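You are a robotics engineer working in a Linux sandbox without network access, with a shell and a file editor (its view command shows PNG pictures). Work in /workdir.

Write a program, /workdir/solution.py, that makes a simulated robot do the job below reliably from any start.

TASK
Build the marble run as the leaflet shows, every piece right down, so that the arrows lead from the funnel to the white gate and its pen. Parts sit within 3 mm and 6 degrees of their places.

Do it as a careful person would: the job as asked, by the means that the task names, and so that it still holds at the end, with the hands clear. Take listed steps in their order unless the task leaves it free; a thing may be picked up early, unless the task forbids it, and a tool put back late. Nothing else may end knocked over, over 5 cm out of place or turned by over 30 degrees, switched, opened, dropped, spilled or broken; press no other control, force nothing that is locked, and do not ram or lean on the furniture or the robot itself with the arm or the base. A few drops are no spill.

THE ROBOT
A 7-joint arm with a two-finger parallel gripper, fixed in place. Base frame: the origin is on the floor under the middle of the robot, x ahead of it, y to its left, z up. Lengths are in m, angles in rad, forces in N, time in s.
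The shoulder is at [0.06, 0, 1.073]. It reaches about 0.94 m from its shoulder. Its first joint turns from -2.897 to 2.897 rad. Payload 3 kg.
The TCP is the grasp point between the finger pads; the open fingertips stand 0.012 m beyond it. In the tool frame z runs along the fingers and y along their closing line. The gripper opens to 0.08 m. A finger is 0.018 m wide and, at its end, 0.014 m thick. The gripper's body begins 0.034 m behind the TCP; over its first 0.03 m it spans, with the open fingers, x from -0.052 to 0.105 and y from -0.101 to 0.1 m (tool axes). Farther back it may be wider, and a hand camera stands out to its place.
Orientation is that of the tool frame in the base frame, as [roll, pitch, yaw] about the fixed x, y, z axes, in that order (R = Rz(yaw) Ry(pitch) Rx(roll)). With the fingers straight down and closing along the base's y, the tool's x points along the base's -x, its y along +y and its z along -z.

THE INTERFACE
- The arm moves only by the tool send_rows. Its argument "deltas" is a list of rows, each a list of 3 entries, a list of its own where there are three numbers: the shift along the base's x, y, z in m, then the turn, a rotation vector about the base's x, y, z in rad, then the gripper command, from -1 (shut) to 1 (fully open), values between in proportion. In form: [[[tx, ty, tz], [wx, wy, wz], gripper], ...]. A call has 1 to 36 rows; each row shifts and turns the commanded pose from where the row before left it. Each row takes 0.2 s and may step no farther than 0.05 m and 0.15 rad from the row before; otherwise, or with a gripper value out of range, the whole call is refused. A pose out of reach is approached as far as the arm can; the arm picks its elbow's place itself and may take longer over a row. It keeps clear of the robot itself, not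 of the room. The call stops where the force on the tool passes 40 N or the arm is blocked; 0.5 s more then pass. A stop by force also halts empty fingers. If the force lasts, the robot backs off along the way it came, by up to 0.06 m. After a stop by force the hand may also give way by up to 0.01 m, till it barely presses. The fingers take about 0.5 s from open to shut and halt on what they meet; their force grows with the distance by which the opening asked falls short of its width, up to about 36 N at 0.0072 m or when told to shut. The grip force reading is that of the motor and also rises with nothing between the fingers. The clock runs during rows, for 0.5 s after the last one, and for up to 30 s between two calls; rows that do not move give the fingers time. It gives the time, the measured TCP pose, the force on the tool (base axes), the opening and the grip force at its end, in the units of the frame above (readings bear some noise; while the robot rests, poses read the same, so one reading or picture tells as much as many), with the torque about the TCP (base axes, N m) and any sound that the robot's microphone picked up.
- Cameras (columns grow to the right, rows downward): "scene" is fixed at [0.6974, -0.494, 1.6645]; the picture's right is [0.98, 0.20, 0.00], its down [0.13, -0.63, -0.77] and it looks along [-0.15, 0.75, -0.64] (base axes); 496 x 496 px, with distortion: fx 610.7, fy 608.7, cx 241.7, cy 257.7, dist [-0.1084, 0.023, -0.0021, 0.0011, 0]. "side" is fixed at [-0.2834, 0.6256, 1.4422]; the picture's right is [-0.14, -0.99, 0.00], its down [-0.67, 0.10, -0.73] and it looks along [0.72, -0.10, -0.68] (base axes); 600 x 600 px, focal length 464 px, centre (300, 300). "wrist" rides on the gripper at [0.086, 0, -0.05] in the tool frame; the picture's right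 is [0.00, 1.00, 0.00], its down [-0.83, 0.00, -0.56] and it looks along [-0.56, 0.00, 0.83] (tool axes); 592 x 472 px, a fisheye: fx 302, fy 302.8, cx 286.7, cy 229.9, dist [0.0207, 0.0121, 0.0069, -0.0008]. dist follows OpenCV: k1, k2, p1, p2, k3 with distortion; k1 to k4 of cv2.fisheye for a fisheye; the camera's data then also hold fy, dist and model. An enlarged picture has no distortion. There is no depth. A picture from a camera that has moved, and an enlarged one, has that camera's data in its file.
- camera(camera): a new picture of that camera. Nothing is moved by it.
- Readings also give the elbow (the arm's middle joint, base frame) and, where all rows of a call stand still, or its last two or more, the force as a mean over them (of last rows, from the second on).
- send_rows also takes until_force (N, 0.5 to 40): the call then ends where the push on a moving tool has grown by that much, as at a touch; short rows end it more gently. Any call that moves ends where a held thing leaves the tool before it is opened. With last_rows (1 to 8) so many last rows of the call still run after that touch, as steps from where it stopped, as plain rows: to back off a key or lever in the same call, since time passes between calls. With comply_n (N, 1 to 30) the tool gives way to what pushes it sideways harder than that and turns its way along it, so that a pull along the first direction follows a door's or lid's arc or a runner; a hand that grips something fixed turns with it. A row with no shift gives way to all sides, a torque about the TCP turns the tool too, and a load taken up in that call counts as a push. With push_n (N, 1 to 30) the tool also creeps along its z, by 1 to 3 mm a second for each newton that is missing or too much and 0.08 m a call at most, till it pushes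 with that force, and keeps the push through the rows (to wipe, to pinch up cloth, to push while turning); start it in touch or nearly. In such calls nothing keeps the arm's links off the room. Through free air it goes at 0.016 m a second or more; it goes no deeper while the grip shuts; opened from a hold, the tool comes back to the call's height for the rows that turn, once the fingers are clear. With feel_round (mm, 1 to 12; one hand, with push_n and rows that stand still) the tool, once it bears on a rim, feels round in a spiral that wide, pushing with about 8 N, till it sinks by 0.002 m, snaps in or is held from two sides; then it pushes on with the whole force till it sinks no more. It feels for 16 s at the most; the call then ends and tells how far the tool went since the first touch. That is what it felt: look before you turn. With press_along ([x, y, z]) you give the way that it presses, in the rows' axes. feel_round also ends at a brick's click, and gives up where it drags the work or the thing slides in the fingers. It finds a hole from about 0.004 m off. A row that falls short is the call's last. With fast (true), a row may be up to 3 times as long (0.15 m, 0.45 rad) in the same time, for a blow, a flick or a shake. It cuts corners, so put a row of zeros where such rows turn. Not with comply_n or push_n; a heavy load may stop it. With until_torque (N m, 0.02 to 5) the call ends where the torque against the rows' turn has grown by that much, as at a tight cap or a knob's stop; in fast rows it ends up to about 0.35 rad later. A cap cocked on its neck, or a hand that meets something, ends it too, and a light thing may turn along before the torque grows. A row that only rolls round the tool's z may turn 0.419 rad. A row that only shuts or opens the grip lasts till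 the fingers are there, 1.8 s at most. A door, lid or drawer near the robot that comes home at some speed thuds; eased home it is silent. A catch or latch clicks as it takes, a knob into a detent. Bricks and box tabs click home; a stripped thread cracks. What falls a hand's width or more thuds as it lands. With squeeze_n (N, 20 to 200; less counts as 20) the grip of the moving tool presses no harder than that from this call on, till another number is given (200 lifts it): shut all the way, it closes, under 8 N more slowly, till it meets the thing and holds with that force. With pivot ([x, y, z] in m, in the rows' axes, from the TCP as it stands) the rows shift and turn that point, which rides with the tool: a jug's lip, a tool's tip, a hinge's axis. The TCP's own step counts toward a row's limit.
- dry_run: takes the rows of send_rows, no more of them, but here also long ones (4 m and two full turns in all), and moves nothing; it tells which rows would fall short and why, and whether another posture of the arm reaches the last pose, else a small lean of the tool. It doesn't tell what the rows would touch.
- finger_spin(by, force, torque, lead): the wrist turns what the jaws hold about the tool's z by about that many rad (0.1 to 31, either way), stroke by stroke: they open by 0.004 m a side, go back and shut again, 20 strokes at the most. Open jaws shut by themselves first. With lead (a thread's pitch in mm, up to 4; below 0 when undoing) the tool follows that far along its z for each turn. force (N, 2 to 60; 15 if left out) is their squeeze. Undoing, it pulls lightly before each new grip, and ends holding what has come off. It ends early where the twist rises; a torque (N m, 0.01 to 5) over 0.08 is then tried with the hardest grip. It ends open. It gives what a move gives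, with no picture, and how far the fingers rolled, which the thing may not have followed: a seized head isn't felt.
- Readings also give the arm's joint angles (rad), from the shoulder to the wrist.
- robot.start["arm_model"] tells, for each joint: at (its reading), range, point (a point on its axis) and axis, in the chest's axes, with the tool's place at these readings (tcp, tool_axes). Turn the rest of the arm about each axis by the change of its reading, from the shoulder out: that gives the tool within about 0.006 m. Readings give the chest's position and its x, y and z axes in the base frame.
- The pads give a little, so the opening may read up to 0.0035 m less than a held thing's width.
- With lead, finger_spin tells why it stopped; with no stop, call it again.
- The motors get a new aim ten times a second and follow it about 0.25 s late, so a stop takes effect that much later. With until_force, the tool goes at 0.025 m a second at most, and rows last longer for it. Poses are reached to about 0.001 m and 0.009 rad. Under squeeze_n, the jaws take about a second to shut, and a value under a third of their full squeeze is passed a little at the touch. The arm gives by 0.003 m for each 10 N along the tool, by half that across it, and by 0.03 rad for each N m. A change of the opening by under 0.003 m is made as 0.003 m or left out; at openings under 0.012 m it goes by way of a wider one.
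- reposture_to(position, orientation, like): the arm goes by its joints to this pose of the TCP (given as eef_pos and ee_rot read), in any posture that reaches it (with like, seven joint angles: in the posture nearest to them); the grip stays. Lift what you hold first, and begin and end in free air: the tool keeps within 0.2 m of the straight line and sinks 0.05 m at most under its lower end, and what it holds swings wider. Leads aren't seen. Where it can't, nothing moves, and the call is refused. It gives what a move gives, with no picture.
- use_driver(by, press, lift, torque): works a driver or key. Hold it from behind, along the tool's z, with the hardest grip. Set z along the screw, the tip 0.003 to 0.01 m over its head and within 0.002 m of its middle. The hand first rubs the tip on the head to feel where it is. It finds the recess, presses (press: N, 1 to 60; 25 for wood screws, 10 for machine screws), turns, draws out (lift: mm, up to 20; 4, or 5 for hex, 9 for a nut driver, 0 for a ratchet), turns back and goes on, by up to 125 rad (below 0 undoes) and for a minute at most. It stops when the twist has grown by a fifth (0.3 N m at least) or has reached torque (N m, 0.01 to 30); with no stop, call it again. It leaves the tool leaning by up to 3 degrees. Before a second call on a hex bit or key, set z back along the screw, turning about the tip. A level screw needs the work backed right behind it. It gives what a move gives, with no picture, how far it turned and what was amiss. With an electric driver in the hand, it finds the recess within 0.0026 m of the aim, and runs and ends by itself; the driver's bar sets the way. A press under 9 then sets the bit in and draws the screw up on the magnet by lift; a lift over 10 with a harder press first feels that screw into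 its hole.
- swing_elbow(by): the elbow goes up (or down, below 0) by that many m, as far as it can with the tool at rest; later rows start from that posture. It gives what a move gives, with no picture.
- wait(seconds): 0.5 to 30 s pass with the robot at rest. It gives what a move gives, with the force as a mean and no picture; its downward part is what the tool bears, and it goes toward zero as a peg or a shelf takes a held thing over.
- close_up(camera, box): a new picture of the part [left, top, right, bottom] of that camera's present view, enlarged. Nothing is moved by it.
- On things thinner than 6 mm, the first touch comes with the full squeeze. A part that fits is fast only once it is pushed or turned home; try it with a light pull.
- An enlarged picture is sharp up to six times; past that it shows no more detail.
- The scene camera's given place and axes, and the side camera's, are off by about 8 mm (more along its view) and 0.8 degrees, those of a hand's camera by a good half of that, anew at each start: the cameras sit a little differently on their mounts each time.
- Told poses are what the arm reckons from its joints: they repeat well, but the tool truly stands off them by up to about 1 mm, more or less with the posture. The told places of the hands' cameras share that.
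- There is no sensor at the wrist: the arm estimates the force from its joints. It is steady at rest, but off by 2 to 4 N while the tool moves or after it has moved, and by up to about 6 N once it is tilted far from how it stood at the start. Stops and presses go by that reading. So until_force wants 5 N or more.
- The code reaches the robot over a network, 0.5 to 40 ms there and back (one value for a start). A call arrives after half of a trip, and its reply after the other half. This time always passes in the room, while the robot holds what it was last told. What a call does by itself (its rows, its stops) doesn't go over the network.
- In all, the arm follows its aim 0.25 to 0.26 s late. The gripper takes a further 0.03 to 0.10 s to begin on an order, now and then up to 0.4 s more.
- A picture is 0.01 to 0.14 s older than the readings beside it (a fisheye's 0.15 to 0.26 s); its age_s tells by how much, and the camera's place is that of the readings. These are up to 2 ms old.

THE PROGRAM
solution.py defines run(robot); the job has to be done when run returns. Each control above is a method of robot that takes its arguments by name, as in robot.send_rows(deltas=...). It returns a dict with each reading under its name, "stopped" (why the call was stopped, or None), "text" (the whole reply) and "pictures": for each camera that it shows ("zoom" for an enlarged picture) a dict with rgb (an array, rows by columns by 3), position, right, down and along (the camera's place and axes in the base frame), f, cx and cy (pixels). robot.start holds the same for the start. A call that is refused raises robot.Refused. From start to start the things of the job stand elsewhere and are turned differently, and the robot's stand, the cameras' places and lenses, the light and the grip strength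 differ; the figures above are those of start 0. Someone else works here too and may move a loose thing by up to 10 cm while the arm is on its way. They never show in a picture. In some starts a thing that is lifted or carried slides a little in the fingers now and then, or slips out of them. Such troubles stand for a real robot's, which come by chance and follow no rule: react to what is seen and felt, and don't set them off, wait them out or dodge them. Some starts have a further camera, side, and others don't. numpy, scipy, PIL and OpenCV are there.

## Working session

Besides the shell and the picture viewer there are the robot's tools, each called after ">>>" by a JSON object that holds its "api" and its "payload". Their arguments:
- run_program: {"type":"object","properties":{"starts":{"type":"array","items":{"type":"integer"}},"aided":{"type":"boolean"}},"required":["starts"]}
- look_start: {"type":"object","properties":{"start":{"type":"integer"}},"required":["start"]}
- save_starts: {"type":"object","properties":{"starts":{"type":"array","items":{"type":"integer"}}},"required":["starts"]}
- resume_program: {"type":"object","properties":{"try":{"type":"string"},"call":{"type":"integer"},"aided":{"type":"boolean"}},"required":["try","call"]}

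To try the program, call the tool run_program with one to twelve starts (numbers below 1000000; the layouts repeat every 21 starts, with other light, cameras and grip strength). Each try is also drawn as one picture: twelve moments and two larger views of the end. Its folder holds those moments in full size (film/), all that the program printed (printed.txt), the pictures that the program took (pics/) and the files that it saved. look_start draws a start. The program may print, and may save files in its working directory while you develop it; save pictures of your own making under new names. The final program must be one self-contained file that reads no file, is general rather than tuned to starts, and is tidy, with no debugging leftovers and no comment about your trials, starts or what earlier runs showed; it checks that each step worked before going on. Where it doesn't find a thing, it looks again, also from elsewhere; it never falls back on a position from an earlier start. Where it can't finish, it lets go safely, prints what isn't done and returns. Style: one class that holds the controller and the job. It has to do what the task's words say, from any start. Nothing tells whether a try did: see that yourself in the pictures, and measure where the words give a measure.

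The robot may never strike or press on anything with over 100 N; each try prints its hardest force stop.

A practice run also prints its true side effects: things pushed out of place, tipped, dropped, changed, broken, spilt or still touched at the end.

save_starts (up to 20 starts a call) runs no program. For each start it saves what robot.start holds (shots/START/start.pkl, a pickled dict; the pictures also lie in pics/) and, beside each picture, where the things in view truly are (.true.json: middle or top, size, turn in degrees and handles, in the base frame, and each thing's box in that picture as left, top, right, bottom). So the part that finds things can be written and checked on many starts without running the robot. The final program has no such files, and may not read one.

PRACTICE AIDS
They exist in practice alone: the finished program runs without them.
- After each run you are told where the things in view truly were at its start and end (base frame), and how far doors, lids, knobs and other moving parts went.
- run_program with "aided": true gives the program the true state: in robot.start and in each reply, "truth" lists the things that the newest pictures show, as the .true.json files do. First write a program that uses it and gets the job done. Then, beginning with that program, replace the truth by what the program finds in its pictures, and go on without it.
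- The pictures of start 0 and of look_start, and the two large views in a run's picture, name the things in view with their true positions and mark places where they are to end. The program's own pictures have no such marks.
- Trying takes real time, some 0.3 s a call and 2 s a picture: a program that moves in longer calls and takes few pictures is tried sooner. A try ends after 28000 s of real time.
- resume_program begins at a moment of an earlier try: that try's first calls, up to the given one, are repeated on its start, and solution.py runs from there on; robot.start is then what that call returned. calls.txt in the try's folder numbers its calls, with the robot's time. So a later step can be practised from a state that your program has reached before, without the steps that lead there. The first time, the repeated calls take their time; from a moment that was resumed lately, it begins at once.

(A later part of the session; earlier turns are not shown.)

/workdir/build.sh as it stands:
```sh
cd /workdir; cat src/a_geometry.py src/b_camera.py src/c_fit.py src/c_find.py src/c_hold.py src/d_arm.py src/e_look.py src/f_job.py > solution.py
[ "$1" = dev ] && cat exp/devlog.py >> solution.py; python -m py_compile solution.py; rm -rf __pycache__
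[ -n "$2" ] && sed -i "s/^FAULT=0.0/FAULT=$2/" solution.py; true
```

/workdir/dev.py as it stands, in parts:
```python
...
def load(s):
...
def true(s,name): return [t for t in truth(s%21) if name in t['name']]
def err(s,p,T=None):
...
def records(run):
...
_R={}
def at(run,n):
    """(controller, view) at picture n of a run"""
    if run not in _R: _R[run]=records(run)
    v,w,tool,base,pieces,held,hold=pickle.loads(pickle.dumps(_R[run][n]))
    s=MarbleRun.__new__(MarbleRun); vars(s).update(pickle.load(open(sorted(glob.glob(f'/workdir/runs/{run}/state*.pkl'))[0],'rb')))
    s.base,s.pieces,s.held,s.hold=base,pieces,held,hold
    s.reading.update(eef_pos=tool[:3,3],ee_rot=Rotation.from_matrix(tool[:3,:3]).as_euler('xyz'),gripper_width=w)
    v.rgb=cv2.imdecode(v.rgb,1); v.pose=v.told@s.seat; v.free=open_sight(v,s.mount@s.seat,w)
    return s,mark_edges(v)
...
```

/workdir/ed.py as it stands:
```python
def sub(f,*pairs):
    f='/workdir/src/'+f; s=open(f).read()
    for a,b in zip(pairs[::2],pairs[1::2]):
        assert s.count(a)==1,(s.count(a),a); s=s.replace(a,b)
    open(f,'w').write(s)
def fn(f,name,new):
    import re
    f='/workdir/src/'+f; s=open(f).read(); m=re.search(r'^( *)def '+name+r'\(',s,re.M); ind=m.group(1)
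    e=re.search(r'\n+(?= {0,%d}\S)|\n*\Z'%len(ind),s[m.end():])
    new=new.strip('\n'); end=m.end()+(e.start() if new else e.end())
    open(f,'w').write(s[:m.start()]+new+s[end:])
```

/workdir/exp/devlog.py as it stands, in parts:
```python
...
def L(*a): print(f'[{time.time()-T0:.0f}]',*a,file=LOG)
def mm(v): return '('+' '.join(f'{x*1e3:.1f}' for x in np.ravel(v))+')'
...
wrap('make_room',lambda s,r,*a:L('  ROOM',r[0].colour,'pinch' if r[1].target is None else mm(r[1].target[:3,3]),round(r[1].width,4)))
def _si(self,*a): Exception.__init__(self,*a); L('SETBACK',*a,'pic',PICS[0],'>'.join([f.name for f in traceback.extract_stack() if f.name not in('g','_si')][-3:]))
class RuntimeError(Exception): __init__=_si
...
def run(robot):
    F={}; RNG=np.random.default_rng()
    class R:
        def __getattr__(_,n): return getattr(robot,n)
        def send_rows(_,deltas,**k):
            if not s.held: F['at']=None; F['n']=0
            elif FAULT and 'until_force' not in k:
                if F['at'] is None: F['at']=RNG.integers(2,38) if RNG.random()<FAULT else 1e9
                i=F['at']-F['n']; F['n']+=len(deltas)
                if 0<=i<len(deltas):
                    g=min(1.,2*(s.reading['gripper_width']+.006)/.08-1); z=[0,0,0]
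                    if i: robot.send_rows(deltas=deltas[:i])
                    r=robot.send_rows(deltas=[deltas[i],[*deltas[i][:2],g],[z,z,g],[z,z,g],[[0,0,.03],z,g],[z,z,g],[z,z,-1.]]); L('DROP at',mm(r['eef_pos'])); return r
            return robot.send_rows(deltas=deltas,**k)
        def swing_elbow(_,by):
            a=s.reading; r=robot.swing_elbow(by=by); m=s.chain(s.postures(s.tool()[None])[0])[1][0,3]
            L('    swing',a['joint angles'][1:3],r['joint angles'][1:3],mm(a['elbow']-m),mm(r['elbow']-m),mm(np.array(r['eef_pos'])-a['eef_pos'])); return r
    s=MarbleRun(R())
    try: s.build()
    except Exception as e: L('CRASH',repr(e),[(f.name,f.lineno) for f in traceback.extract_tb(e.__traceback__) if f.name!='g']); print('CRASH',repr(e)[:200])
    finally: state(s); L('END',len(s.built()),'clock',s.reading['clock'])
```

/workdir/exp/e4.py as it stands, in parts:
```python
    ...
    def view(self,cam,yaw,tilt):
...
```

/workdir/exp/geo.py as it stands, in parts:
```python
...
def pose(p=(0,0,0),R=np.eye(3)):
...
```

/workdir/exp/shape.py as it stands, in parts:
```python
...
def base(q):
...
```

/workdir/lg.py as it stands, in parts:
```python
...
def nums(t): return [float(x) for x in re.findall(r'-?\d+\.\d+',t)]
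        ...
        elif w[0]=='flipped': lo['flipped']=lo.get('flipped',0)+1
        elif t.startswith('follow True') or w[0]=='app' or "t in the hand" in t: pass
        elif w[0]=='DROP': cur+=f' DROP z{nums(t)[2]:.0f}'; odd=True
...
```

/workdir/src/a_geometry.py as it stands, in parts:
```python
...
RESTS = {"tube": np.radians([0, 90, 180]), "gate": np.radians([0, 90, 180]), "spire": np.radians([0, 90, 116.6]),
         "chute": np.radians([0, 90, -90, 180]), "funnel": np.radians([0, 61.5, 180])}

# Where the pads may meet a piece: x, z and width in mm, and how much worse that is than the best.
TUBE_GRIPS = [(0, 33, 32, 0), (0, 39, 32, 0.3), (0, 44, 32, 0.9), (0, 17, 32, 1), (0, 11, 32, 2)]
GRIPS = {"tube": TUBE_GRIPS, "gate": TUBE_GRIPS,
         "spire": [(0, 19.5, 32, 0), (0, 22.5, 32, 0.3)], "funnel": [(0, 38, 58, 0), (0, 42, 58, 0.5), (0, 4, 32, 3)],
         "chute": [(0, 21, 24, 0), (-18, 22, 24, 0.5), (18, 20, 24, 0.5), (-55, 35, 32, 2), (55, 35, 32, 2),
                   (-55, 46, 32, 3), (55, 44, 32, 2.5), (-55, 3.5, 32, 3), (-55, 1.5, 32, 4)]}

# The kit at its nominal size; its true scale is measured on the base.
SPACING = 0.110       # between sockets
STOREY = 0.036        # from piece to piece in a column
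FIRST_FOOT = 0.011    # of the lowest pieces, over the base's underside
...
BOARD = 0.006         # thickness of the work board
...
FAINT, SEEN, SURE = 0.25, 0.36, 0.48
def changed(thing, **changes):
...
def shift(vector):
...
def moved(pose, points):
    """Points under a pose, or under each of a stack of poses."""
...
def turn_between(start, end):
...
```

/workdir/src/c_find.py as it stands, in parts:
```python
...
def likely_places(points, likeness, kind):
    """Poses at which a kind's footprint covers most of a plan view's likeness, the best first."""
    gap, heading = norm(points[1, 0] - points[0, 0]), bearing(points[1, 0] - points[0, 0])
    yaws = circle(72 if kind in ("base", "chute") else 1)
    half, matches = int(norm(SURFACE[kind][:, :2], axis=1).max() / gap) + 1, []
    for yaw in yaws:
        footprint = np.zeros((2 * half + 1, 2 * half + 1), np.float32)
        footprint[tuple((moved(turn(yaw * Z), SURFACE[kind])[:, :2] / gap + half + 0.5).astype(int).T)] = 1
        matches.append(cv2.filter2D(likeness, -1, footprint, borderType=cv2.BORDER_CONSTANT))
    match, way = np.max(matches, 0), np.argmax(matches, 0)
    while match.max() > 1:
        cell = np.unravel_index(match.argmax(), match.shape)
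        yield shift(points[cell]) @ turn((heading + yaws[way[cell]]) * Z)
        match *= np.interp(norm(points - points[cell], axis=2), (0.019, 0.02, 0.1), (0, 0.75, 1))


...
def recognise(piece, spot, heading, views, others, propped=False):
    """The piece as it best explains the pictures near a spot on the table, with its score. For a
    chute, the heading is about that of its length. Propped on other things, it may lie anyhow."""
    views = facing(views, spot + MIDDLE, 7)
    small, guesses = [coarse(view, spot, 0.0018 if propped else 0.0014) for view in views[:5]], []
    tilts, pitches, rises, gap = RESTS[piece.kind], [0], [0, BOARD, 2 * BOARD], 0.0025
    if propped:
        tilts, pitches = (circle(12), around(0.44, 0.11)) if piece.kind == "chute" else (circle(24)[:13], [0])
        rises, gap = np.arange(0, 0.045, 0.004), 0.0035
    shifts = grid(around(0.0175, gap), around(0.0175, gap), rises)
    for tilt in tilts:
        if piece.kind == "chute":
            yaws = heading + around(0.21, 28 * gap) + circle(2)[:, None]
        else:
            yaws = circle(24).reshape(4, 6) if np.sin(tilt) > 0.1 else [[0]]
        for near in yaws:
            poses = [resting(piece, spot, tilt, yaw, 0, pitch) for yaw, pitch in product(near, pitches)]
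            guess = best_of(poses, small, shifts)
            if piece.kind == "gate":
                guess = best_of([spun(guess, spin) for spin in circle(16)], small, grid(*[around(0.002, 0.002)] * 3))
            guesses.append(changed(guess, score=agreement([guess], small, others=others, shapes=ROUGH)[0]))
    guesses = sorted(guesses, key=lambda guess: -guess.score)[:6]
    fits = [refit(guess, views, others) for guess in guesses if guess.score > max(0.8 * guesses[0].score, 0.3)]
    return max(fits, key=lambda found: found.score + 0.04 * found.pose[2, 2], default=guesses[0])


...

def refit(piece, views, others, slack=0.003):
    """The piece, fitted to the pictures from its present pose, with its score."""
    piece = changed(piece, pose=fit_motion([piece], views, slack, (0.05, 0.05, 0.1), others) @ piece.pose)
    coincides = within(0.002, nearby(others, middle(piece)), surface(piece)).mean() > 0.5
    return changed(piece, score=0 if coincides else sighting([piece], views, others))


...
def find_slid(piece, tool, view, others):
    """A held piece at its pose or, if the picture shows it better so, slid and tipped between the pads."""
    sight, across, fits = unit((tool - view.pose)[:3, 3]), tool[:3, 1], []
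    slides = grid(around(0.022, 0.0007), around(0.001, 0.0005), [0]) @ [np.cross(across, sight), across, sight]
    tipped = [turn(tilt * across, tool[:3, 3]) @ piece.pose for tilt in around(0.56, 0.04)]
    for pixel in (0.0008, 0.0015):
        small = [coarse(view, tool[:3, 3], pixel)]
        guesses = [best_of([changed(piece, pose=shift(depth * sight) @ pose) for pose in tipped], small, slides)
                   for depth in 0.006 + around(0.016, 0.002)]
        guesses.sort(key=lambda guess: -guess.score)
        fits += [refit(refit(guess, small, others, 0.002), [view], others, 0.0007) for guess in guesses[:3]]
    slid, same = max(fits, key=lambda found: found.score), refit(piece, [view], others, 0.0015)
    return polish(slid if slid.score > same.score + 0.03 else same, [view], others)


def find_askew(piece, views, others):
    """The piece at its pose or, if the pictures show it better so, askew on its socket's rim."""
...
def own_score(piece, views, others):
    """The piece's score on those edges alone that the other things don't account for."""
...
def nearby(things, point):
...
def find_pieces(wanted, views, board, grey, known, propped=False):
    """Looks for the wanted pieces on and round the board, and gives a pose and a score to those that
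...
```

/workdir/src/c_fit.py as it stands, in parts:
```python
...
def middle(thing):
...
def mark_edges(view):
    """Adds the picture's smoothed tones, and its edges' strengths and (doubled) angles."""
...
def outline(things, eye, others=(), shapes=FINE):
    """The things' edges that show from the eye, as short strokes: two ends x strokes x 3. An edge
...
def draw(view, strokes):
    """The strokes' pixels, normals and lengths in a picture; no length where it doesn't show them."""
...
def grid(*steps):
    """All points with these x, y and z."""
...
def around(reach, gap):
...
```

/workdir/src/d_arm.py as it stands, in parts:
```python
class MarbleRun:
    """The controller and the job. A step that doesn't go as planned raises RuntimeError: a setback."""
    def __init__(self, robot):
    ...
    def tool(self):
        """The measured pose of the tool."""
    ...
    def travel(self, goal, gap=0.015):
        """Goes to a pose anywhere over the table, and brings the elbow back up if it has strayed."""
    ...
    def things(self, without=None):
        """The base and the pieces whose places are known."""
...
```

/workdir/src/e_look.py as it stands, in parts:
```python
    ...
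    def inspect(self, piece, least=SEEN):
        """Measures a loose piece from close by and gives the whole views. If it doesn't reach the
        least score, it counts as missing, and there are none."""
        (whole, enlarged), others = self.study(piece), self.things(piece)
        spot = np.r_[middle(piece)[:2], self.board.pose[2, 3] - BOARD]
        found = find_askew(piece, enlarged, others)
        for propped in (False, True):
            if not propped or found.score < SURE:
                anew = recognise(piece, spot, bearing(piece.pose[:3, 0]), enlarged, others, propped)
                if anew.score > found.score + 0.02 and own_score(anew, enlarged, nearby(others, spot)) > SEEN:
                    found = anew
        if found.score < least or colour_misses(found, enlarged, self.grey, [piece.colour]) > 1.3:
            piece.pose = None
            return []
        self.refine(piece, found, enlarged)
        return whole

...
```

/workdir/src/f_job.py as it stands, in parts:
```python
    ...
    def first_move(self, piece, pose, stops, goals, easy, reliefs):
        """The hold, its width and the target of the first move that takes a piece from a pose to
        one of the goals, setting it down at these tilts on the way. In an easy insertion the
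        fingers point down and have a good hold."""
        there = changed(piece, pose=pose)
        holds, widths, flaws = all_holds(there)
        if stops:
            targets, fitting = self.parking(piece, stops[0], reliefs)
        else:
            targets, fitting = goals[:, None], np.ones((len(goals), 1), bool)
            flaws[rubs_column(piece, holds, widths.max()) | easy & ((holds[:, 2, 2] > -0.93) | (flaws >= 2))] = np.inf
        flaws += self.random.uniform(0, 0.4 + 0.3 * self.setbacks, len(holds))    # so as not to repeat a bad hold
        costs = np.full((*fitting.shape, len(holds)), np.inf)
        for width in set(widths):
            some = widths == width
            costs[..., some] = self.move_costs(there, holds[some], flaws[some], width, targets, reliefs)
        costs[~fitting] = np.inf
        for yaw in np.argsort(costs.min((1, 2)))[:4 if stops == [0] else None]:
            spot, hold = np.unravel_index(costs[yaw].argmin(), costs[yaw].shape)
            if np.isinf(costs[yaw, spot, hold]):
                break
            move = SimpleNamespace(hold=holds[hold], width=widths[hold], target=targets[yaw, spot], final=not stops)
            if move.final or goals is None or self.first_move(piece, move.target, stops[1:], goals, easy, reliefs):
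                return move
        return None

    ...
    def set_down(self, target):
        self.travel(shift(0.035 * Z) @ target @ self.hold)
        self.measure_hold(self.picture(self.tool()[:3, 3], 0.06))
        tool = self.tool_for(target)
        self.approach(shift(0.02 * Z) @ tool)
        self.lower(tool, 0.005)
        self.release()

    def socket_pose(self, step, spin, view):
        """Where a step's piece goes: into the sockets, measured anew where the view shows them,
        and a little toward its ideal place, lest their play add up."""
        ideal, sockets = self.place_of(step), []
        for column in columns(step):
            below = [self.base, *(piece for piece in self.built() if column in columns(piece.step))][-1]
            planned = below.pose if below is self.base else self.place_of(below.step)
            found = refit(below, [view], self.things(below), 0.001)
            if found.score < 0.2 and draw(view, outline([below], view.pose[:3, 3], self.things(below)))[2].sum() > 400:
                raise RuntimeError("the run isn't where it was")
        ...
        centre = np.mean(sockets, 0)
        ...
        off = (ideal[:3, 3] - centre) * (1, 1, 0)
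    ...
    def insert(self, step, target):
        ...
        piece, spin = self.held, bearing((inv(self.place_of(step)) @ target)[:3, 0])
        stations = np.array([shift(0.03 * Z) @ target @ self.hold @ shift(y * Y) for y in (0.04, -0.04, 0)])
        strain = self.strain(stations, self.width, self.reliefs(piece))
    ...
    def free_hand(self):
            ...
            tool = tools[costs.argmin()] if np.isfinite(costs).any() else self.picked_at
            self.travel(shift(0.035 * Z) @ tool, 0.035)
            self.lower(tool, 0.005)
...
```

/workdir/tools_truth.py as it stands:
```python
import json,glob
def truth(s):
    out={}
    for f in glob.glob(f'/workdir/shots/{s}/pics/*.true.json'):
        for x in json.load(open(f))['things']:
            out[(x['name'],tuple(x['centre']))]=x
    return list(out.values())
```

```bash
cd /workdir && cat > exp/i1.py <<'E'
from dev import *
import dev
from multiprocessing import Pool
cases=pickle.load(open('/tmp/inspect.pkl','rb'))
cases=[c for i,c in enumerate(cases) if not(c[2].kind=='tube' and abs(c[2].pose[2,2])<.3 and i%3) and c[2].kind!='chute']
def one(i):
    R,n,p,o,b,V=cases[i]; V=[mark_edges(v) for v in V]; spot=np.r_[middle(p)[:2],b.pose[2,3]-BOARD]; o=nearby(o,spot)
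    ln=lambda f:sum(draw(v,outline([f],v.pose[:3,3],o))[2].sum() for v in V)
    full=recognise(p,spot,0,V,o); rests=RESTS[p.kind]; H=[full,refit(p,V,o)]
    for t in rests:
        RESTS[p.kind]=[t]; f=recognise(p,spot,0,V,o); H.append(refit(f,V,o))
        if f.pose[:3,2]@p.pose[:3,2]<.9: H.append(find_askew(f,V,o))
    RESTS[p.kind]=rests
    return R,n,p.kind,[(f.score,ln(f),np.degrees(np.arccos(np.clip(f.pose[:3,2]@p.pose[:3,2],-1,1))),np.degrees(np.arccos(f.pose[2,2].clip(-1,1)))) for f in H]
pickle.dump(Pool(2).map(one,range(len(cases)),1),open('/tmp/i1.pkl','wb'))
E
time ./py exp/i1.py; cat > exp/i2.py <<'E'
import pickle,numpy as np
D=pickle.load(open('/tmp/i1.pkl','rb'))
for R,n,k,H in D:
    if H[0][2]>12: print('full differs',R,n,k,np.round(H[:2],2).tolist())
for e in (0,.15,.3,.45):
    out={}
    for R,n,k,H in D:
        if R=='029_start223' and k=='spire': continue
        T=max(s*l**e for s,l,a,t in H if a<12); F=max([s*l**e for s,l,a,t in H if a>20]+[0]); out.setdefault((k,round(H[1][3]/30)*30),[]).append(F/T)
    print(e,{k:np.round(sorted(v)[-2:],2).tolist() for k,v in out.items()})
E
./py exp/i2.py
```

```text
full differs 025_start12 (157, 159) gate [[0.3, 1936.16, 16.54, 84.92], [0.72, 2615.3, 0.07, 71.75]]
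full differs 027_start16 (103, 105) gate [[0.39, 2202.53, 167.26, 98.17], [0.75, 3021.1, 0.09, 71.11]]
full differs 029_start223 (134, 136) spire [[0.69, 2382.03, 143.25, 115.6], [0.59, 726.87, 0.37, 28.35]]
0 {('gate', 0): [0.49, 0.5], ('tube', 0): [0.59, 0.59], ('funnel', 0): [0.34, 0.35], ('tube', 90): [0.35, 0.48], ('gate', 90): [0.41, 0.62], ('spire', 0): [0.54, 0.57], ('spire', 120): [0.82, 0.82], ('gate', 60): [0.24, 0.54], ('tube', 180): [0.78, 0.84], ('spire', 90): [0.65, 0.68], ('funnel', 60): [0.19, 0.26]}
0.15 {('gate', 0): [0.49, 0.5], ('tube', 0): [0.6, 0.6], ('funnel', 0): [0.34, 0.35], ('tube', 90): [0.34, 0.47], ('gate', 90): [0.4, 0.55], ('spire', 0): [0.57, 0.6], ('spire', 120): [0.7, 0.71], ('gate', 60): [0.24, 0.51], ('tube', 180): [0.77, 0.83], ('spire', 90): [0.6, 0.6], ('funnel', 60): [0.2, 0.27]}
0.3 {('gate', 0): [0.49, 0.5], ('tube', 0): [0.61, 0.62], ('funnel', 0): [0.34, 0.35], ('tube', 90): [0.34, 0.47], ('gate', 90): [0.4, 0.48], ('spire', 0): [0.61, 0.62], ('spire', 120): [0.6, 0.61], ('gate', 60): [0.24, 0.49], ('tube', 180): [0.75, 0.81], ('spire', 90): [0.55, 0.59], ('funnel', 60): [0.21, 0.28]}
0.45 {('gate', 0): [0.49, 0.5], ('tube', 0): [0.62, 0.63], ('funnel', 0): [0.35, 0.36], ('tube', 90): [0.36, 0.46], ('gate', 90): [0.39, 0.43], ('spire', 0): [0.67, 0.68], ('spire', 120): [0.53, 0.53], ('gate', 60): [0.24, 0.47], ('tube', 180): [0.74, 0.8], ('spire', 90): [0.54, 0.63], ('funnel', 60): [0.21, 0.28]}
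real	1m3.633s
user	2m1.552s
sys	0m1.641s
```

```bash
cd /workdir && cat > /tmp/e.py <<'E'
from ed import *
sub('c_find.py','''    return max(fits, key=lambda found: found.score + 0.04 * found.pose[2, 2], default=guesses[0])
''','''    return max(fits, key=lambda found: evidence(found, views, others) * (1 + 0.07 * found.pose[2, 2]),
               default=guesses[0])
''','''def refit(piece,''','''def outline_length(thing, views, others):
    return sum(draw(view, outline([thing], view.pose[:3, 3], others))[2].sum() for view in views)


def evidence(piece, views, others):
    """A piece's score, weighed so that of two poses that fit the one with more edges counts more."""
    return piece.score * outline_length(piece, views, others) ** 0.3


def refit(piece,''')
sub('e_look.py','''                if anew.score > found.score + 0.02 and own_score(anew, enlarged, nearby(others, spot)) > SEEN:
''','''                better = evidence(anew, enlarged, others) > 1.04 * evidence(found, enlarged, others)
                if better and own_score(anew, enlarged, nearby(others, spot)) > SEEN:
''')
sub('f_job.py','draw(view, outline([below], view.pose[:3, 3], self.things(below)))[2].sum() > 400','outline_length(below, [view], self.things(below)) > 400')
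E
./py /tmp/e.py; cat > exp/t6.py <<'E'
# piece finding on the first survey of later runs
from dev import *
import dev
from multiprocessing import Pool
def one(R):
    s,_=at(R,18); V=[at(R,n)[1] for n in range(1,18)]; dev._R.clear(); n=int(R.split('start')[1]); t=time.time()
    for p in s.pieces: p.pose=None; p.score=0
    find_pieces(s.pieces,V,s.board,s.grey,[s.base]); o=[]
    for p in s.pieces:
        e='NONE' if p.pose is None else err(n,p) if true(n,p.colour) else '0'
        if not e.isdigit() or int(e)>4 or p.score<SURE: o.append(f'{p.colour}:{e}({p.score:.2f})')
    return f'{R} {time.time()-t:.0f}s '+' '.join(o)
S=[d.split('/')[-1] for g in sys.argv[1:] for d in sorted(glob.glob(f'/workdir/runs/{g}')) if glob.glob(d+'/state*.pkl')]
print(' | '.join(Pool(2).map(one,S,1)))
E
time ./py exp/t6.py '02[3-9]_start*'
```

```text
multiprocessing.pool.RemoteTraceback: 
"""
Traceback (most recent call last):
  File "/workdir/exp/t6.py", line 8, in one
    find_pieces(s.pieces,V,s.board,s.grey,[s.base]); o=[]
    ~~~~~~~~~~~^^^^^^^^^^^^^^^^^^^^^^^^^^^^^^^^^^^^
  File "/workdir/solution.py", line 788, in find_pieces
    def find_clutter(spots, board):
    
AttributeError: 'types.SimpleNamespace' object has no attribute 'colour'
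"""

The above exception was the direct cause of the following exception:

Traceback (most recent call last):
  File "/workdir/exp/t6.py", line 14, in <module>
    print(' | '.join(Pool(2).map(one,S,1)))
                     ~~~~~~~~~~~^^^^^^^^^
AttributeError: 'types.SimpleNamespace' object has no attribute 'colour'

real	3m17.058s
user	6m13.118s
sys	0m2.017s
```

```bash
cd /workdir && sed -i 's/    for p in s.pieces: p.pose=None; p.score=0/    s.base.colour="grey"\n&/' exp/t6.py && sed -i "s/    s.base,s.pieces,s.held,s.hold=base,pieces,held,hold/&; s.width=w/" dev.py && time ./py exp/t6.py '02[3-9]_start*'
```

```text
023_start10 16s  | 023_start15 22s yellow:1(0.46) | 023_start2 21s teal:5(0.58) yellow:NONE(0.00) | 023_start5 12s  | 024_start0 20s  | 024_start11 11s  | 024_start13 11s  | 024_start14 14s  | 024_start17 10s  | 024_start20 11s  | 024_start3 12s  | 024_start9 12s  | 025_start12 12s  | 025_start16 11s  | 025_start18 13s  | 025_start6 19s  | 025_start7 11s  | 025_start8 11s  | 026_start111 20s  | 026_start112 12s orange:1t5(0.58) | 026_start113 14s  | 026_start117 13s  | 026_start121 12s  | 026_start123 11s  | 026_start19 12s  | 027_start111 20s yellow:3t4(0.68) | 027_start123 11s  | 027_start16 11s  | 027_start22 11s  | 027_start7 9s  | 027_start8 10s  | 029_start211 14s  | 029_start216 11s  | 029_start217 10s  | 029_start218 11s  | 029_start219 9s  | 029_start221 9s  | 029_start222 10s  | 029_start223 10s  | 029_start226 9s  | 029_start228 19s yellow:0(0.45)
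real	4m41.753s
user	8m45.561s
sys	0m2.252s
```

```bash
cd /workdir && head -5 runs/023_start2/log.txt | cut -c1-200; cat > /tmp/a.py <<'E'
from dev import *
import dev
R='023_start2'
s,_=at(R,18); V=[at(R,n)[1] for n in range(1,18)]; s.base.colour='grey'
print([(t['centre'],t['tilt']) for t in true(2,'yellow')+true(2,'teal')],[(middle(p),p.score) for p in s.pieces if p.colour in('yellow','teal') and p.pose is not None])
old=[changed(p) for p in s.pieces]
for p in s.pieces: p.pose=None
rc=dev.recognise
def rc2(*a):
    f=rc(*a); f.kind in('tube','spire') and f.score>.25 and print('  rec',f.kind,a[1][:2],middle(f)[:2],round(f.score,2)); return f
dev.recognise=rc2; cm=dev.colour_misses
def cm2(p,*a): r=cm(p,*a); p.kind in('tube','spire') and print('     own',round(p.score,2),r); return r
dev.colour_misses=cm2
find_pieces(s.pieces,V,s.board,s.grey,[s.base])
E
./py /tmp/a.py | head -40
```

```text
[110] SURVEY seat (-3.0 2.5 -2.9) (2.2 2.5 5.5) scale 0.9578 base (539.7 -115.9 764.1) (-89.6) missing []
[128]    refit inspect blue 0.76 (-0.3 -0.9 0.7)(1.2 0.7 1.7) [19, 21]
[128]    refit refine blue 0.80 (0.0 -0.0 0.0)(0.3 -0.1 2.7) [19, 21]
[129] PLAN 0 blue tube (507.4 180.8 777.9) tilt 0 final hold (0.5 -0.1 34.6) leans (9.9 10.0) clock 130.7
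[133]    refit pick blue 0.78 (0.1 -0.0 -0.6)(0.1 -0.0 0.4) [22]
[([0.408, -0.553, 0.77], 0), ([0.549, -0.576, 0.77], 0), ([0.589, -0.546, 0.763], 90), ([0.436, -0.152, 0.778], 0)] [(array([ 0.408, -0.553,  0.769]), np.float64(0.6581642353863545)), (array([ 0.55 , -0.575,  0.77 ]), np.float64(0.5807225897488719)), (array([ 0.436, -0.151,  0.772]), np.float64(0.5769287599844607)), (array([ 0.589, -0.547,  0.763]), np.float64(0.5379792909134843))]
  rec spire [ 0.437 -0.15 ] [ 0.436 -0.151] 0.58
     own 0.58 [0.05]
  rec tube [0.418 0.185] [0.419 0.186] 0.74
     own 0.74 [0.14  0.14  0.14  6.946 6.946 6.946]
  rec tube [ 0.409 -0.555] [ 0.408 -0.553] 0.67
     own 0.67 [6.743 6.743 6.743 0.027 0.027 0.027]
  rec tube [0.506 0.182] [0.508 0.182] 0.74
     own 0.74 [0.133 0.133 0.133 6.949 6.949 6.949]
  rec tube [0.409 0.249] [0.408 0.25 ] 0.74
     own 0.76 [0.171 0.171 0.171 6.933 6.933 6.933]
  rec tube [ 0.553 -0.577] [ 0.549 -0.575] 0.59
     own 0.59 [6.662 6.662 6.662 0.056 0.056 0.056]
  rec tube [0.393 0.261] [0.408 0.25 ] 0.74
     own 0.77 [0.171 0.171 0.171 6.933 6.933 6.933]
  rec tube [0.506 0.202] [0.508 0.182] 0.74
     own 0.73 [0.133 0.133 0.133 6.949 6.949 6.949]
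  rec tube [0.418 0.165] [0.419 0.186] 0.73
     own 0.73 [0.14  0.14  0.14  6.942 6.942 6.942]
  rec tube [0.518 0.166] [0.508 0.181] 0.74
     own 0.74 [0.133 0.133 0.133 6.934 6.934 6.934]
  rec tube [ 0.421 -0.539] [ 0.408 -0.553] 0.65
     own 0.66 [6.743 6.743 6.743 0.021 0.021 0.021]
  rec tube [0.413 0.269] [0.408 0.251] 0.74
     own 0.77 [0.175 0.175 0.175 6.943 6.943 6.943]
  rec tube [0.406 0.201] [0.419 0.186] 0.74
     own 0.74 [0.172 0.172 0.172 6.92  6.92  6.92 ]
  rec tube [0.526 0.186] [0.508 0.181] 0.75
     own 0.75 [0.133 0.133 0.133 6.934 6.934 6.934]
  rec tube [0.438 0.182] [0.419 0.186] 0.72
     own 0.75 [0.14  0.14  0.14  6.935 6.935 6.935]
  rec tube [0.82  0.333] [0.82  0.326] 0.27
     own 0.16 [6.799 6.799 6.799 0.475 0.475 0.475]
  rec tube [0.409 0.229] [0.408 0.25 ] 0.73
     own 0.75 [0.167 0.167 0.167 6.933 6.933 6.933]
  rec tube [0.498 0.162] [0.508 0.181] 0.75
     own 0.75 [0.133 0.133 0.133 6.948 6.948 6.948]
  rec tube [0.398 0.181] [0.418 0.186] 0.72
     own 0.73 [0.14  0.14  0.14  6.946 6.946 6.946]
  rec tube [ 0.553 -0.597] [ 0.549 -0.576] 0.6
```

```bash
cd /workdir && sed -i 's/(0.019, 0.02, 0.1), (0, 0.75, 1))/(0.019, 0.02, 0.02 + half * gap), (0, 0.75, 1))/' src/c_find.py && time ./py exp/t6.py '023_start*' '029*' '024*'
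```

```text
023_start10 13s  | 023_start15 21s yellow:1(0.46) | 023_start2 16s teal:5(0.58) | 023_start5 11s  | 029_start211 14s  | 029_start216 11s  | 029_start217 10s  | 029_start218 10s  | 029_start219 11s  | 029_start221 10s  | 029_start222 12s  | 029_start223 11s  | 029_start226 10s  | 029_start228 25s yellow:0(0.45) | 024_start0 19s  | 024_start11 11s  | 024_start13 11s  | 024_start14 14s  | 024_start17 10s  | 024_start20 11s  | 024_start3 10s  | 024_start9 10s 
real	2m32.454s
user	4m48.880s
sys	0m1.713s
```

```bash
cd /workdir && cat > /tmp/a.py <<'E'
from dev import *
import re
for d in sorted(glob.glob('/workdir/runs/02[57]_start*')):
    b=pickle.load(open(sorted(glob.glob(d+'/state*.pkl'))[0],'rb'))['board']; L=open(d+'/log.txt').read().split('\n'); out=[]
    for i,l in enumerate(L):
        m=re.search(r'PLAN \d+ (\w+) (\w+) \((\S+) (\S+) (\S+)\)',l)
        if m: cur=m
        m=re.search(r'DROP at \((\S+) (\S+) (\S+)\)',l)
        if m and cur[2] in('tube','gate'):
            p=moved(inv(b.pose),np.array([float(x) for x in m.groups()])/1e3)
            lost=not any('PLAN' in x and cur[1] in x for x in L[i:]) 
            out.append(f"{cur[1][0]}({p[0]*100:.0f},{p[1]*100:.0f},h{p[2]*100-3.5:.0f})"+'!'*lost)
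    print(d[14:],*out,[l for l in L if 'SURVEY' in l][-1].split('missing')[1])
E
./py /tmp/a.py; for R in 026_start121 026_start117; do python lg.py 026 ${R#*start} | grep -B2 -A1 review | cut -c1-120 | head -12; done
```

```text
025_start12 b(3,9,h7) b(2,10,h10) b(-9,25,h11) w(-11,-12,h9)  ['blue']
025_start16 b(2,12,h11)  ['green', 'orange']
025_start18 b(2,14,h5) b(9,0,h9) y(-9,-13,h12) y(-18,1,h14)  ['yellow']
025_start6 y(2,-12,h14) y(-3,-16,h16) b(1,28,h8) w(-0,-5,h9) w(7,-29,h4) w(7,-29,h4)  []
025_start7 w(-0,-14,h6) w(9,-6,h9)  []
025_start8 y(2,-10,h12) b(-6,5,h9) b(-11,12,h9)  ['white']
027_start111 b(-4,25,h5) b(2,12,h5)  []
027_start123 b(-5,-7,h7) y(3,-16,h15)  ['pink']
027_start16 w(-5,-9,h7) w(-2,-8,h7) y(-3,-30,h10) y(3,-20,h10) y(-9,-24,h13) y(-2,-31,h8) y(10,-11,h17) y(-1,-18,h22) y(-3,-22,h3) y(-1,-20,h10) y(-9,-30,h6)  []
027_start22 b(-2,14,h11) b(3,0,h7) y(2,-12,h14)  ['yellow']
027_start7 b(7,-3,h7) b(12,8,h12) b(-10,-28,h5)!  ['blue']
027_start8 y(8,-14,h10) y(-1,-9,h24) y(-7,-5,h17) y(-7,24,h18) y(-7,24,h4)  []
```

```bash
cd /workdir && cat > exp/s1.py <<'E'
from dev import *
for d in sorted(sum((glob.glob(f'/workdir/runs/{g}_start*') for g in sys.argv[1:]),[])):
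    R=d.split('/')[-1]; r=records(R); out=[]
    for n in sorted(r)[:-1]:
        a,b=r[n],r[n+1]
        if a[5] and a[6] is not None and b[6] is not None:
            dlt=(b[6]-a[6])[:3,3]@a[6][:3,:3]*1e3; an=np.degrees(norm(turn_between(a[6],b[6])))
            if norm(dlt)>3.5 or an>6: out.append(f"{a[5].colour}@{n}{dlt.round().astype(int).tolist()}/{an:.0f}")
    k=sum("isn't in the hand" in l for l in open(d+'/log.txt'))
    if out or k: print(R,'out',k,*out)
E
./py exp/s1.py '02[3469]'
```

```text
023_start10 out 0 blue@57[0, 0, 0]/8
023_start15 out 0 blue@57[1, 0, 0]/9 yellow@95[0, -1, 0]/8
023_start2 out 0 yellow@94[-1, 0, 0]/9
023_start5 out 0 blue@35[0, 0, 0]/8 teal@141[0, 0, 0]/6 yellow@174[2, 0, -1]/10
024_start11 out 2 yellow@121[0, 0, 0]/7 yellow@176[-1, 0, 0]/7
024_start13 out 3 yellow@280[-1, 0, -1]/8 yellow@305[0, 0, 0]/8
024_start14 out 0 yellow@123[0, 0, 0]/6
024_start17 out 0 yellow@146[-1, 0, 0]/10
024_start20 out 0 blue@46[0, 1, 0]/7 blue@81[0, 0, 0]/7
024_start3 out 0 blue@34[0, 0, 0]/11 blue@35[-1, 0, 0]/6 blue@64[1, 0, -1]/6 yellow@158[1, 0, 0]/6
024_start9 out 4 blue@34[0, 0, 0]/7 blue@35[0, 0, 0]/6 teal@195[0, -1, 2]/9 teal@202[0, 0, 0]/8
026_start117 out 2
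026_start121 out 2
029_start211 out 1
029_start217 out 0 teal@137[3, 0, -3]/3
029_start222 out 1
029_start223 out 0 teal@138[-4, 0, 0]/25
029_start226 out 1
```

```bash
cd /workdir && cp -r src /tmp/src_before_deep && cat > /tmp/e.py <<'E'
from ed import *
s=open('/workdir/src/a_geometry.py').read(); a=s.index('# Where the pads may meet'); b=s.index('# The kit at its nominal')
sub('a_geometry.py',s[a:b],'''# Where the pads may meet a piece: x, z and width in mm, and how much worse that is than the best.
# The best are deep, so that a piece that slides a little stays in the hand.
TUBE_GRIPS = [(0, 33, 32, 1), (0, 39, 32, 1.5), (0, 44, 32, 2), (0, 17, 32, 1.5), (0, 11, 32, 2.5)]
GRIPS = {"tube": [(0, 22, 32, 0), (0, 27, 32, 0.5), *TUBE_GRIPS], "gate": [(0, 30, 32, 0.5), *TUBE_GRIPS],
         "spire": [(0, 19.5, 32, 0), (0, 22.5, 32, 0.5)],
         "funnel": [(0, 29, 58, 0), (0, 38, 58, 1), (0, 42, 58, 1.5), (0, 4, 32, 4)],
         "chute": [(0, 14, 24, 0), (0, 21, 24, 1), (-18, 22, 24, 1.5), (18, 20, 24, 1.5), (-55, 35, 32, 3),
                   (55, 35, 32, 3), (-55, 46, 32, 4), (55, 44, 32, 3.5), (-55, 3.5, 32, 4), (-55, 1.5, 32, 5)]}

''')
sub('f_job.py','(flaws >= 2)','(flaws >= 3)','np.array([shift(0.03 * Z) @ target @ self.hold @ shift(y * Y)','np.array([shift(0.04 * Z) @ target @ self.hold @ shift(y * Y)',
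'self.travel(shift(0.035 * Z) @ target @ self.hold)','self.travel(shift(0.04 * Z) @ target @ self.hold)','self.travel(shift(0.035 * Z) @ tool, 0.035)','self.travel(shift(0.04 * Z) @ tool, 0.04)')
sub('c_find.py','grid(around(0.022, 0.0007)','grid(around(0.028, 0.0007)')
E
./py /tmp/e.py; python - <<'E'
s=open('/workdir/exp/devlog.py').read()
s=s.replace("def _si(self,*a): Exception.__init__(self,*a); L('SETBACK',*a,","def _si(self,*a): Exception.__init__(self,*a); L('SETBACK',*a,ME[0].board and mm(moved(inv(ME[0].board.pose),ME[0].tool()[:3,3])),").replace("    s=MarbleRun(R())\n","    s=ME[0]=MarbleRun(R())\n")
open('/workdir/exp/devlog.py','w').write(s)
s=open('/workdir/lg.py').read()
s=s.replace(""" or "t in the hand" in t: pass""",""": pass
        elif "t in the hand" in t: cur+=' SLIP'+str([round(x/10) for x in nums(t)]); odd=True""")
open('/workdir/lg.py','w').write(s)
E
sh build.sh dev
```

```text
(no output)
```

>>> {"api": "run_program", "payload": {"starts": [9,117,222]}}

```text
start 9: the program ran to its end; ended at 1227 s after 895 calls; force stops 0; side effects: none; picture: runs/030_start9/film.png
truly, at the start (base frame, m): marble run base middle [0.466, 0.333, 0.758], turned -52.0 degrees; blue marble tube middle [0.344, 0.3, 0.771], turned 78.0 degrees; blue marble tube middle [0.265, 0.627, 0.771], turned -175.0 degrees; white marble gate middle [0.482, 0.144, 0.771], turned 4.0 degrees; blue marble tube middle [0.198, 0.476, 0.771], turned -21.0 degrees; red marble chute middle [0.693, 0.295, 0.771], turned -49.0 degrees; green marble chute middle [0.4, 0.606, 0.771], turned -52.0 degrees; yellow marble tube middle [0.513, 0.051, 0.771], turned 36.0 degrees; orange marble chute middle [0.309, 0.549, 0.771], turned 29.0 degrees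; yellow marble tube middle [0.578, -0.094, 0.758], turned 85.0 degrees; purple marble chute middle [0.782, 0.155, 0.769], turned -133.0 degrees; teal marble spire middle [0.295, 0.755, 0.755], turned -2.0 degrees; yellow marble tube middle [0.695, -0.019, 0.758], turned 33.0 degrees; pink marble funnel middle [0.623, 0.097, 0.77], turned -52.0 degrees; blue work board middle [0.471, 0.337, 0.745], turned -52.0 degrees
truly, at the end (base frame, m): marble run base middle [0.466, 0.333, 0.758], turned -52.0 degrees; blue marble tube middle [0.416, 0.443, 0.783], turned 15.0 degrees; blue marble tube middle [0.417, 0.443, 0.821], turned 131.0 degrees; white marble gate middle [0.561, 0.26, 0.783], turned -53.0 degrees; blue marble tube middle [0.489, 0.352, 0.783], turned -57.0 degrees; red marble chute middle [0.526, 0.306, 0.821], turned -52.0 degrees; green marble chute middle [0.453, 0.398, 0.859], turned -51.0 degrees; yellow marble tube middle [0.562, 0.26, 0.859], turned -12.0 degrees; orange marble chute middle [0.453, 0.398, 0.898], turned 129.0 degrees; yellow marble tube middle [0.563, 0.26, 0.974], turned -143.0 degrees; purple marble chute middle [0.526, 0.306, 0.936], turned 128.0 degrees; teal marble spire middle [0.416, 0.443, 0.938], turned -179.0 degrees; yellow marble tube middle [0.562, 0.26, 0.898], turned -65.0 degrees; pink marble funnel middle [0.562, 0.26, 1.011], turned -105.0 degrees; blue work board middle [0.472, 0.337, 0.745], turned -52.0 degrees; marble run leaflet middle [0.572, 0.708, 0.874], turned -51.0 degrees
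The marble run is built.

start 117: the program ran to its end; ended at 1136 s after 864 calls; force stops 0; side effects: none; picture: runs/030_start117/film.png
truly, at the start (base frame, m): marble run base middle [0.449, 0.484, 0.753], turned -42.0 degrees; blue marble tube middle [0.344, 0.363, 0.759], turned -30.0 degrees; blue marble tube middle [0.199, 0.652, 0.765], turned -69.0 degrees; white marble gate middle [0.448, 0.273, 0.759], turned -93.0 degrees; blue marble tube middle [0.225, 0.449, 0.753], turned -132.0 degrees; red marble chute middle [0.588, 0.584, 0.762], turned -127.0 degrees; green marble chute middle [0.286, 0.786, 0.765], turned -39.0 degrees; yellow marble tube middle [0.642, 0.158, 0.765], turned -75.0 degrees; orange marble chute middle [0.282, 0.699, 0.765], turned -42.0 degrees; yellow marble tube middle [0.539, 0.18, 0.759], turned -156.0 degrees; purple marble chute middle [0.658, 0.53, 0.762], turned -125.0 degrees; teal marble spire middle [0.155, 0.716, 0.767], turned -169.0 degrees; yellow marble tube middle [0.594, 0.367, 0.765], turned 74.0 degrees; pink marble funnel middle [0.656, 0.269, 0.764], turned -42.0 degrees; blue work board middle [0.454, 0.489, 0.741], turned -42.0 degrees
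truly, at the end (base frame, m): marble run base middle [0.449, 0.484, 0.753], turned -42.0 degrees; blue marble tube middle [0.466, 0.504, 0.775], turned -66.0 degrees; blue marble tube middle [0.39, 0.572, 0.775], turned -108.0 degrees; white marble gate middle [0.543, 0.436, 0.775], turned -42.0 degrees; blue marble tube middle [0.39, 0.573, 0.808], turned 93.0 degrees; red marble chute middle [0.505, 0.47, 0.808], turned -42.0 degrees; green marble chute middle [0.428, 0.539, 0.842], turned -42.0 degrees; yellow marble tube middle [0.543, 0.436, 0.942], turned -120.0 degrees; orange marble chute middle [0.428, 0.538, 0.875], turned 138.0 degrees; yellow marble tube middle [0.543, 0.436, 0.875], turned 166.0 degrees; purple marble chute middle [0.505, 0.47, 0.909], turned 138.0 degrees; teal marble spire middle [0.39, 0.573, 0.911], turned 149.0 degrees; yellow marble tube middle [0.543, 0.436, 0.842], turned 28.0 degrees; pink marble funnel middle [0.544, 0.436, 0.975], turned -82.0 degrees; blue work board middle [0.454, 0.489, 0.741], turned -42.0 degrees
Setback: the orange chute isn't in the hand.
The marble run is built.

start 222: the program ran to its end; ended at 1070 s after 808 calls; force stops 0; side effects: none; picture: runs/030_start222/film.png
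truly, at the start (base frame, m): marble run base middle [0.449, 0.484, 0.753], turned -42.0 degrees; blue marble tube middle [0.344, 0.363, 0.759], turned -30.0 degrees; blue marble tube middle [0.199, 0.652, 0.765], turned -69.0 degrees; white marble gate middle [0.448, 0.273, 0.759], turned -93.0 degrees; blue marble tube middle [0.225, 0.449, 0.753], turned -132.0 degrees; red marble chute middle [0.588, 0.584, 0.762], turned -127.0 degrees; green marble chute middle [0.286, 0.786, 0.765], turned -39.0 degrees; yellow marble tube middle [0.642, 0.158, 0.765], turned -75.0 degrees; orange marble chute middle [0.282, 0.699, 0.765], turned -42.0 degrees; yellow marble tube middle [0.539, 0.18, 0.759], turned -156.0 degrees; purple marble chute middle [0.658, 0.53, 0.762], turned -125.0 degrees; teal marble spire middle [0.155, 0.716, 0.767], turned -169.0 degrees; yellow marble tube middle [0.594, 0.367, 0.765], turned 74.0 degrees; pink marble funnel middle [0.656, 0.269, 0.764], turned -42.0 degrees
truly, at the end (base frame, m): marble run base middle [0.449, 0.485, 0.753], turned -42.0 degrees; blue marble tube middle [0.467, 0.504, 0.775], turned -73.0 degrees; blue marble tube middle [0.39, 0.572, 0.775], turned -110.0 degrees; white marble gate middle [0.543, 0.436, 0.775], turned -41.0 degrees; blue marble tube middle [0.39, 0.572, 0.808], turned 89.0 degrees; red marble chute middle [0.505, 0.47, 0.808], turned -42.0 degrees; green marble chute middle [0.428, 0.538, 0.842], turned -42.0 degrees; yellow marble tube middle [0.543, 0.437, 0.942], turned 28.0 degrees; orange marble chute middle [0.429, 0.538, 0.875], turned 139.0 degrees; yellow marble tube middle [0.544, 0.437, 0.875], turned 153.0 degrees; purple marble chute middle [0.505, 0.471, 0.909],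 turned 139.0 degrees; teal marble spire middle [0.39, 0.572, 0.911], turned 149.0 degrees; yellow marble tube middle [0.544, 0.436, 0.842], turned 31.0 degrees; pink marble funnel middle [0.543, 0.436, 0.975], turned -88.0 degrees; blue work board middle [0.454, 0.489, 0.741], turned -42.0 degrees
The marble run is built.
```

```bash
cd /workdir && ./py exp/s1.py 030; python lg.py 030 | cut -c1-150; grep -h PLAN runs/030_start9/log.txt | awk '{print $4,$(NF-5)}' | tr '\n' ' '
```

```text
030_start117 out 1
030_start9 out 0 yellow@121[12, 0, -9]/0
== 030_start9
SURVEY scale 1.0638 base (466.0 332.9 758.1) (-51.6) missing []
0 blue t0 fin (15.0 15.0)  L-0.2 w33.6 L0.2 seat[0.4, 0.0, -0.5]
1 blue t0 fin (10.0 10.0)  L-0.1 w34.7 L0.1 seat[-0.0, -0.0, -0.4]
2 white t0 fin (9.9 10.0)  L-0.0 w34.2 L-0.3 seat[-0.3, 0.5, -0.3] yaw-2.7 NOT seat[-0.5, 0.6, -0.1] yaw-2.8
3 blue t0 fin (0.1 0.0)  L-0.6 w34.4 L-0.3 seat[0.9, -0.4, -0.2]
4 red t0 fin (5.0 5.0)  L-0.9 w25.5 L-0.0 seat[-0.2, 0.3, 0.0] yaw-0.0
5 green t0 park (0.1 0.0)  L-0.3 w34.7 L-0.5
5 green t0 fin (0.1 0.0)  L-0.7 w25.5 L-0.9 seat[0.6, 0.6, 0.1] yaw-0.2
6 yellow t0 fin (10.0 10.0) 
[546]   unwind [-0.0, -0.3, -0.0, 2.0, 0.0, 1.4, -0.8] None [0.526, -0.012, 1.2051]
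 L-0.5 w33.9 L0.3 seat[0.4, 0.6, 0.0]
7 orange t0 fin (0.1 0.0)  L-0.7 w25.5 L1.9 seat[0.8, 0.0, -0.0] yaw-0.1
8 yellow t90 park (34.9 55.0)  L-0.0 w33.3 L0.3
8 yellow t1 fin (4.9 5.0)  L-0.0 w34.3 L-0.4 seat[0.5, -0.5, -0.3]
9 teal t116 park (4.1 3.4)  L-1.1 w32.9 L-0.0
9 teal t116 fin (56.0 60.0)  L-0.9 w32.8 L-0.0 seat[0.3, 0.4, -0.7]
10 purple t3 fin (2.3 5.0)  L-1.1 w25.5 L-0.4 seat[0.7, 0.9, 0.0] yaw-0.2
11 yellow t90 park (50.0 40.0)  L-0.5 w33.5 L0.5
11 yellow t0 fin (4.9 5.0)  L-0.4 w34.3 L-0.2 seat[0.7, 0.4, -0.5]
12 pink t0 fin (5.0 5.0)  L-0.9 w62.9 L0.1 seat[0.6, 0.3, -0.2] seat[0.5, 0.5, -0.4]
[1182] END 13 clock 1226.7
   min find 0.68 refi 0.67 pick 0.67 poli 0.69 sock 0.0 track 0.52 swings 9 worst [1.1, -2.8]
== 030_start117
SURVEY scale 0.9318 base (449.6 483.7 753.1) (-41.7) missing []
0 blue t0 fin (0.2 0.0)  L-0.4 w30.2 L0.5 seat[-0.1, 0.7, -0.3]
1 blue t0 fin (9.9 10.0)  L-0.8 w29.6 L0.2 seat[0.1, 0.6, 0.0]
2 white t0 fin (9.7 10.0)  L-0.1 w30.2 L0.3 seat[-0.5, 0.6, 0.1] yaw-1.0
3 blue t91 park (8.5 10.0)  L-0.0 w28.7 L-0.7
3 blue t90 park (30.4 60.0)  L-0.3 w29.0 L-0.3
3 blue t0 fin (0.2 0.0)  L-0.5 w30.2 L1.5 seat[0.2, 0.8, -0.4]
4 red t3 fin (1.8 5.0)  L-0.8 w22.3 L2.6 seat[-0.5, 0.6, -0.0] yaw-0.3
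5 green t0 fin (19.9 20.0)  L-0.6 w21.7 L-0.1 seat[-0.1, 0.9, -0.0] yaw-0.1
6 yellow t0 fin (0.1 0.0)  L-0.6 w30.2 L-0.0 seat[-0.2, 0.3, -0.6]
7 orange t0 fin (5.1 5.0)  L-1.3 w22.3 SLIP[6, 16, 14]
[671]   review 8 [orange] pic 119
SURVEY scale 0.9318 base (449.8 484.4 753.1) (-41.6) missing []
7 orange t0 fin (9.9 10.0)  L-0.6 w22.3 L5.3 seat[0.2, 0.5, -0.4] yaw-0.2
8 yellow t0 fin (9.8 10.0)  L-0.5 w29.6 L-0.2 seat[-0.2, -0.0, -0.4]
9 teal t1 fin (0.6 0.0)  L-0.7 w28.4 L0.0 seat[0.8, 0.5, -1.3]
10 purple t3 fin (1.8 5.0)  L-1.1 w22.3 L-0.4 seat[-0.1, 0.1, -0.3] yaw-0.7
11 yellow t0 fin (0.2 0.0)  L0.1 w29.3 L-0.3 seat[-0.4, 0.5, -1.2]
12 pink t0 fin (0.0 0.0)  L-0.1 w54.5 L0.5 seat[0.1, 0.7, -1.4] seat[0.4, 0.9, -0.7]
[1104] END 13 clock 1135.9
   min swings 9 find 0.72 refi 0.71 pick 0.7 poli 0.65 sock 0.0 track 0.54 show 0.61 worst [1.6, -1.0]
== 030_start222
SURVEY scale 0.9312 base (449.4 483.5 752.4) (-41.7) missing []
0 blue t0 fin (0.3 0.0)  L-1.2 w30.3 L1.1 seat[-0.4, -0.1, -0.3]
1 blue t1 fin (9.5 10.0)  L-0.9 w29.7 L-0.0 seat[0.2, 0.4, -0.0]
2 white t0 fin (9.9 10.0)  L-0.5 w30.0 L-0.3 seat[-0.4, 0.5, -0.2] yaw-0.5
3 blue t92 park (8.1 10.0)  L-0.4 w28.8 L-0.2
3 blue t90 park (30.3 60.0)  L-0.4 w29.1 L0.0
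3 blue t1 fin (0.6 0.0)  L-0.6 w30.0 L0.1 seat[-0.3, 0.1, -0.1]
4 red t3 fin (1.8 5.0)  L-0.8 w22.5 L-0.3 seat[0.0, 0.8, -0.2] yaw-0.0
5 green t0 fin (15.1 15.0)  L0.1 w22.5 L-0.3 seat[-0.1, 0.5, -0.0] yaw0.5
6 yellow t0 fin (4.9 5.0)  L-0.6 w30.0 L0.4 seat[0.5, 0.5, -0.6]
7 orange t0 fin (4.8 5.0)  L-0.4 w22.5 L-0.5 seat[0.4, 0.7, -0.3] yaw0.4
8 yellow t1 fin (9.3 10.0)  L-0.7 w30.0 L-0.1 seat[0.4, 0.7, -0.7]
9 teal t1 fin (1.0 0.0)  L-0.0 w28.5 L-0.4 seat[-0.2, -0.7, -1.1]
10 purple t3 fin (1.6 5.0)  L-0.4 w22.5 L-0.1 seat[0.2, 1.0, -0.6] yaw0.2
11 yellow t0 fin (5.0 5.0)  L0.1 w29.7 L0.2 seat[0.4, 1.2, -1.1]
12 pink t0 fin (0.1 0.0)  L-0.6 w54.9 L0.2 seat[0.1, 0.7, -1.2] seat[-0.3, -0.4, -1.6]
[1072] END 13 clock 1070.2
   min swings 9 find 0.69 refi 0.69 pick 0.65 poli 0.66 sock 0.62 track 0.53 worst [1.7, -0.5]
blue 26.3) blue 26.4) white 34.9) blue 26.4) red 17.9) green 40.2) green 17.9) yellow 26.4) orange 17.9) yellow 25.1) yellow 26.4) teal 19.2) teal 27.4) purple 17.9) yellow 25.7) yellow 26.4) pink 33.8) 
```

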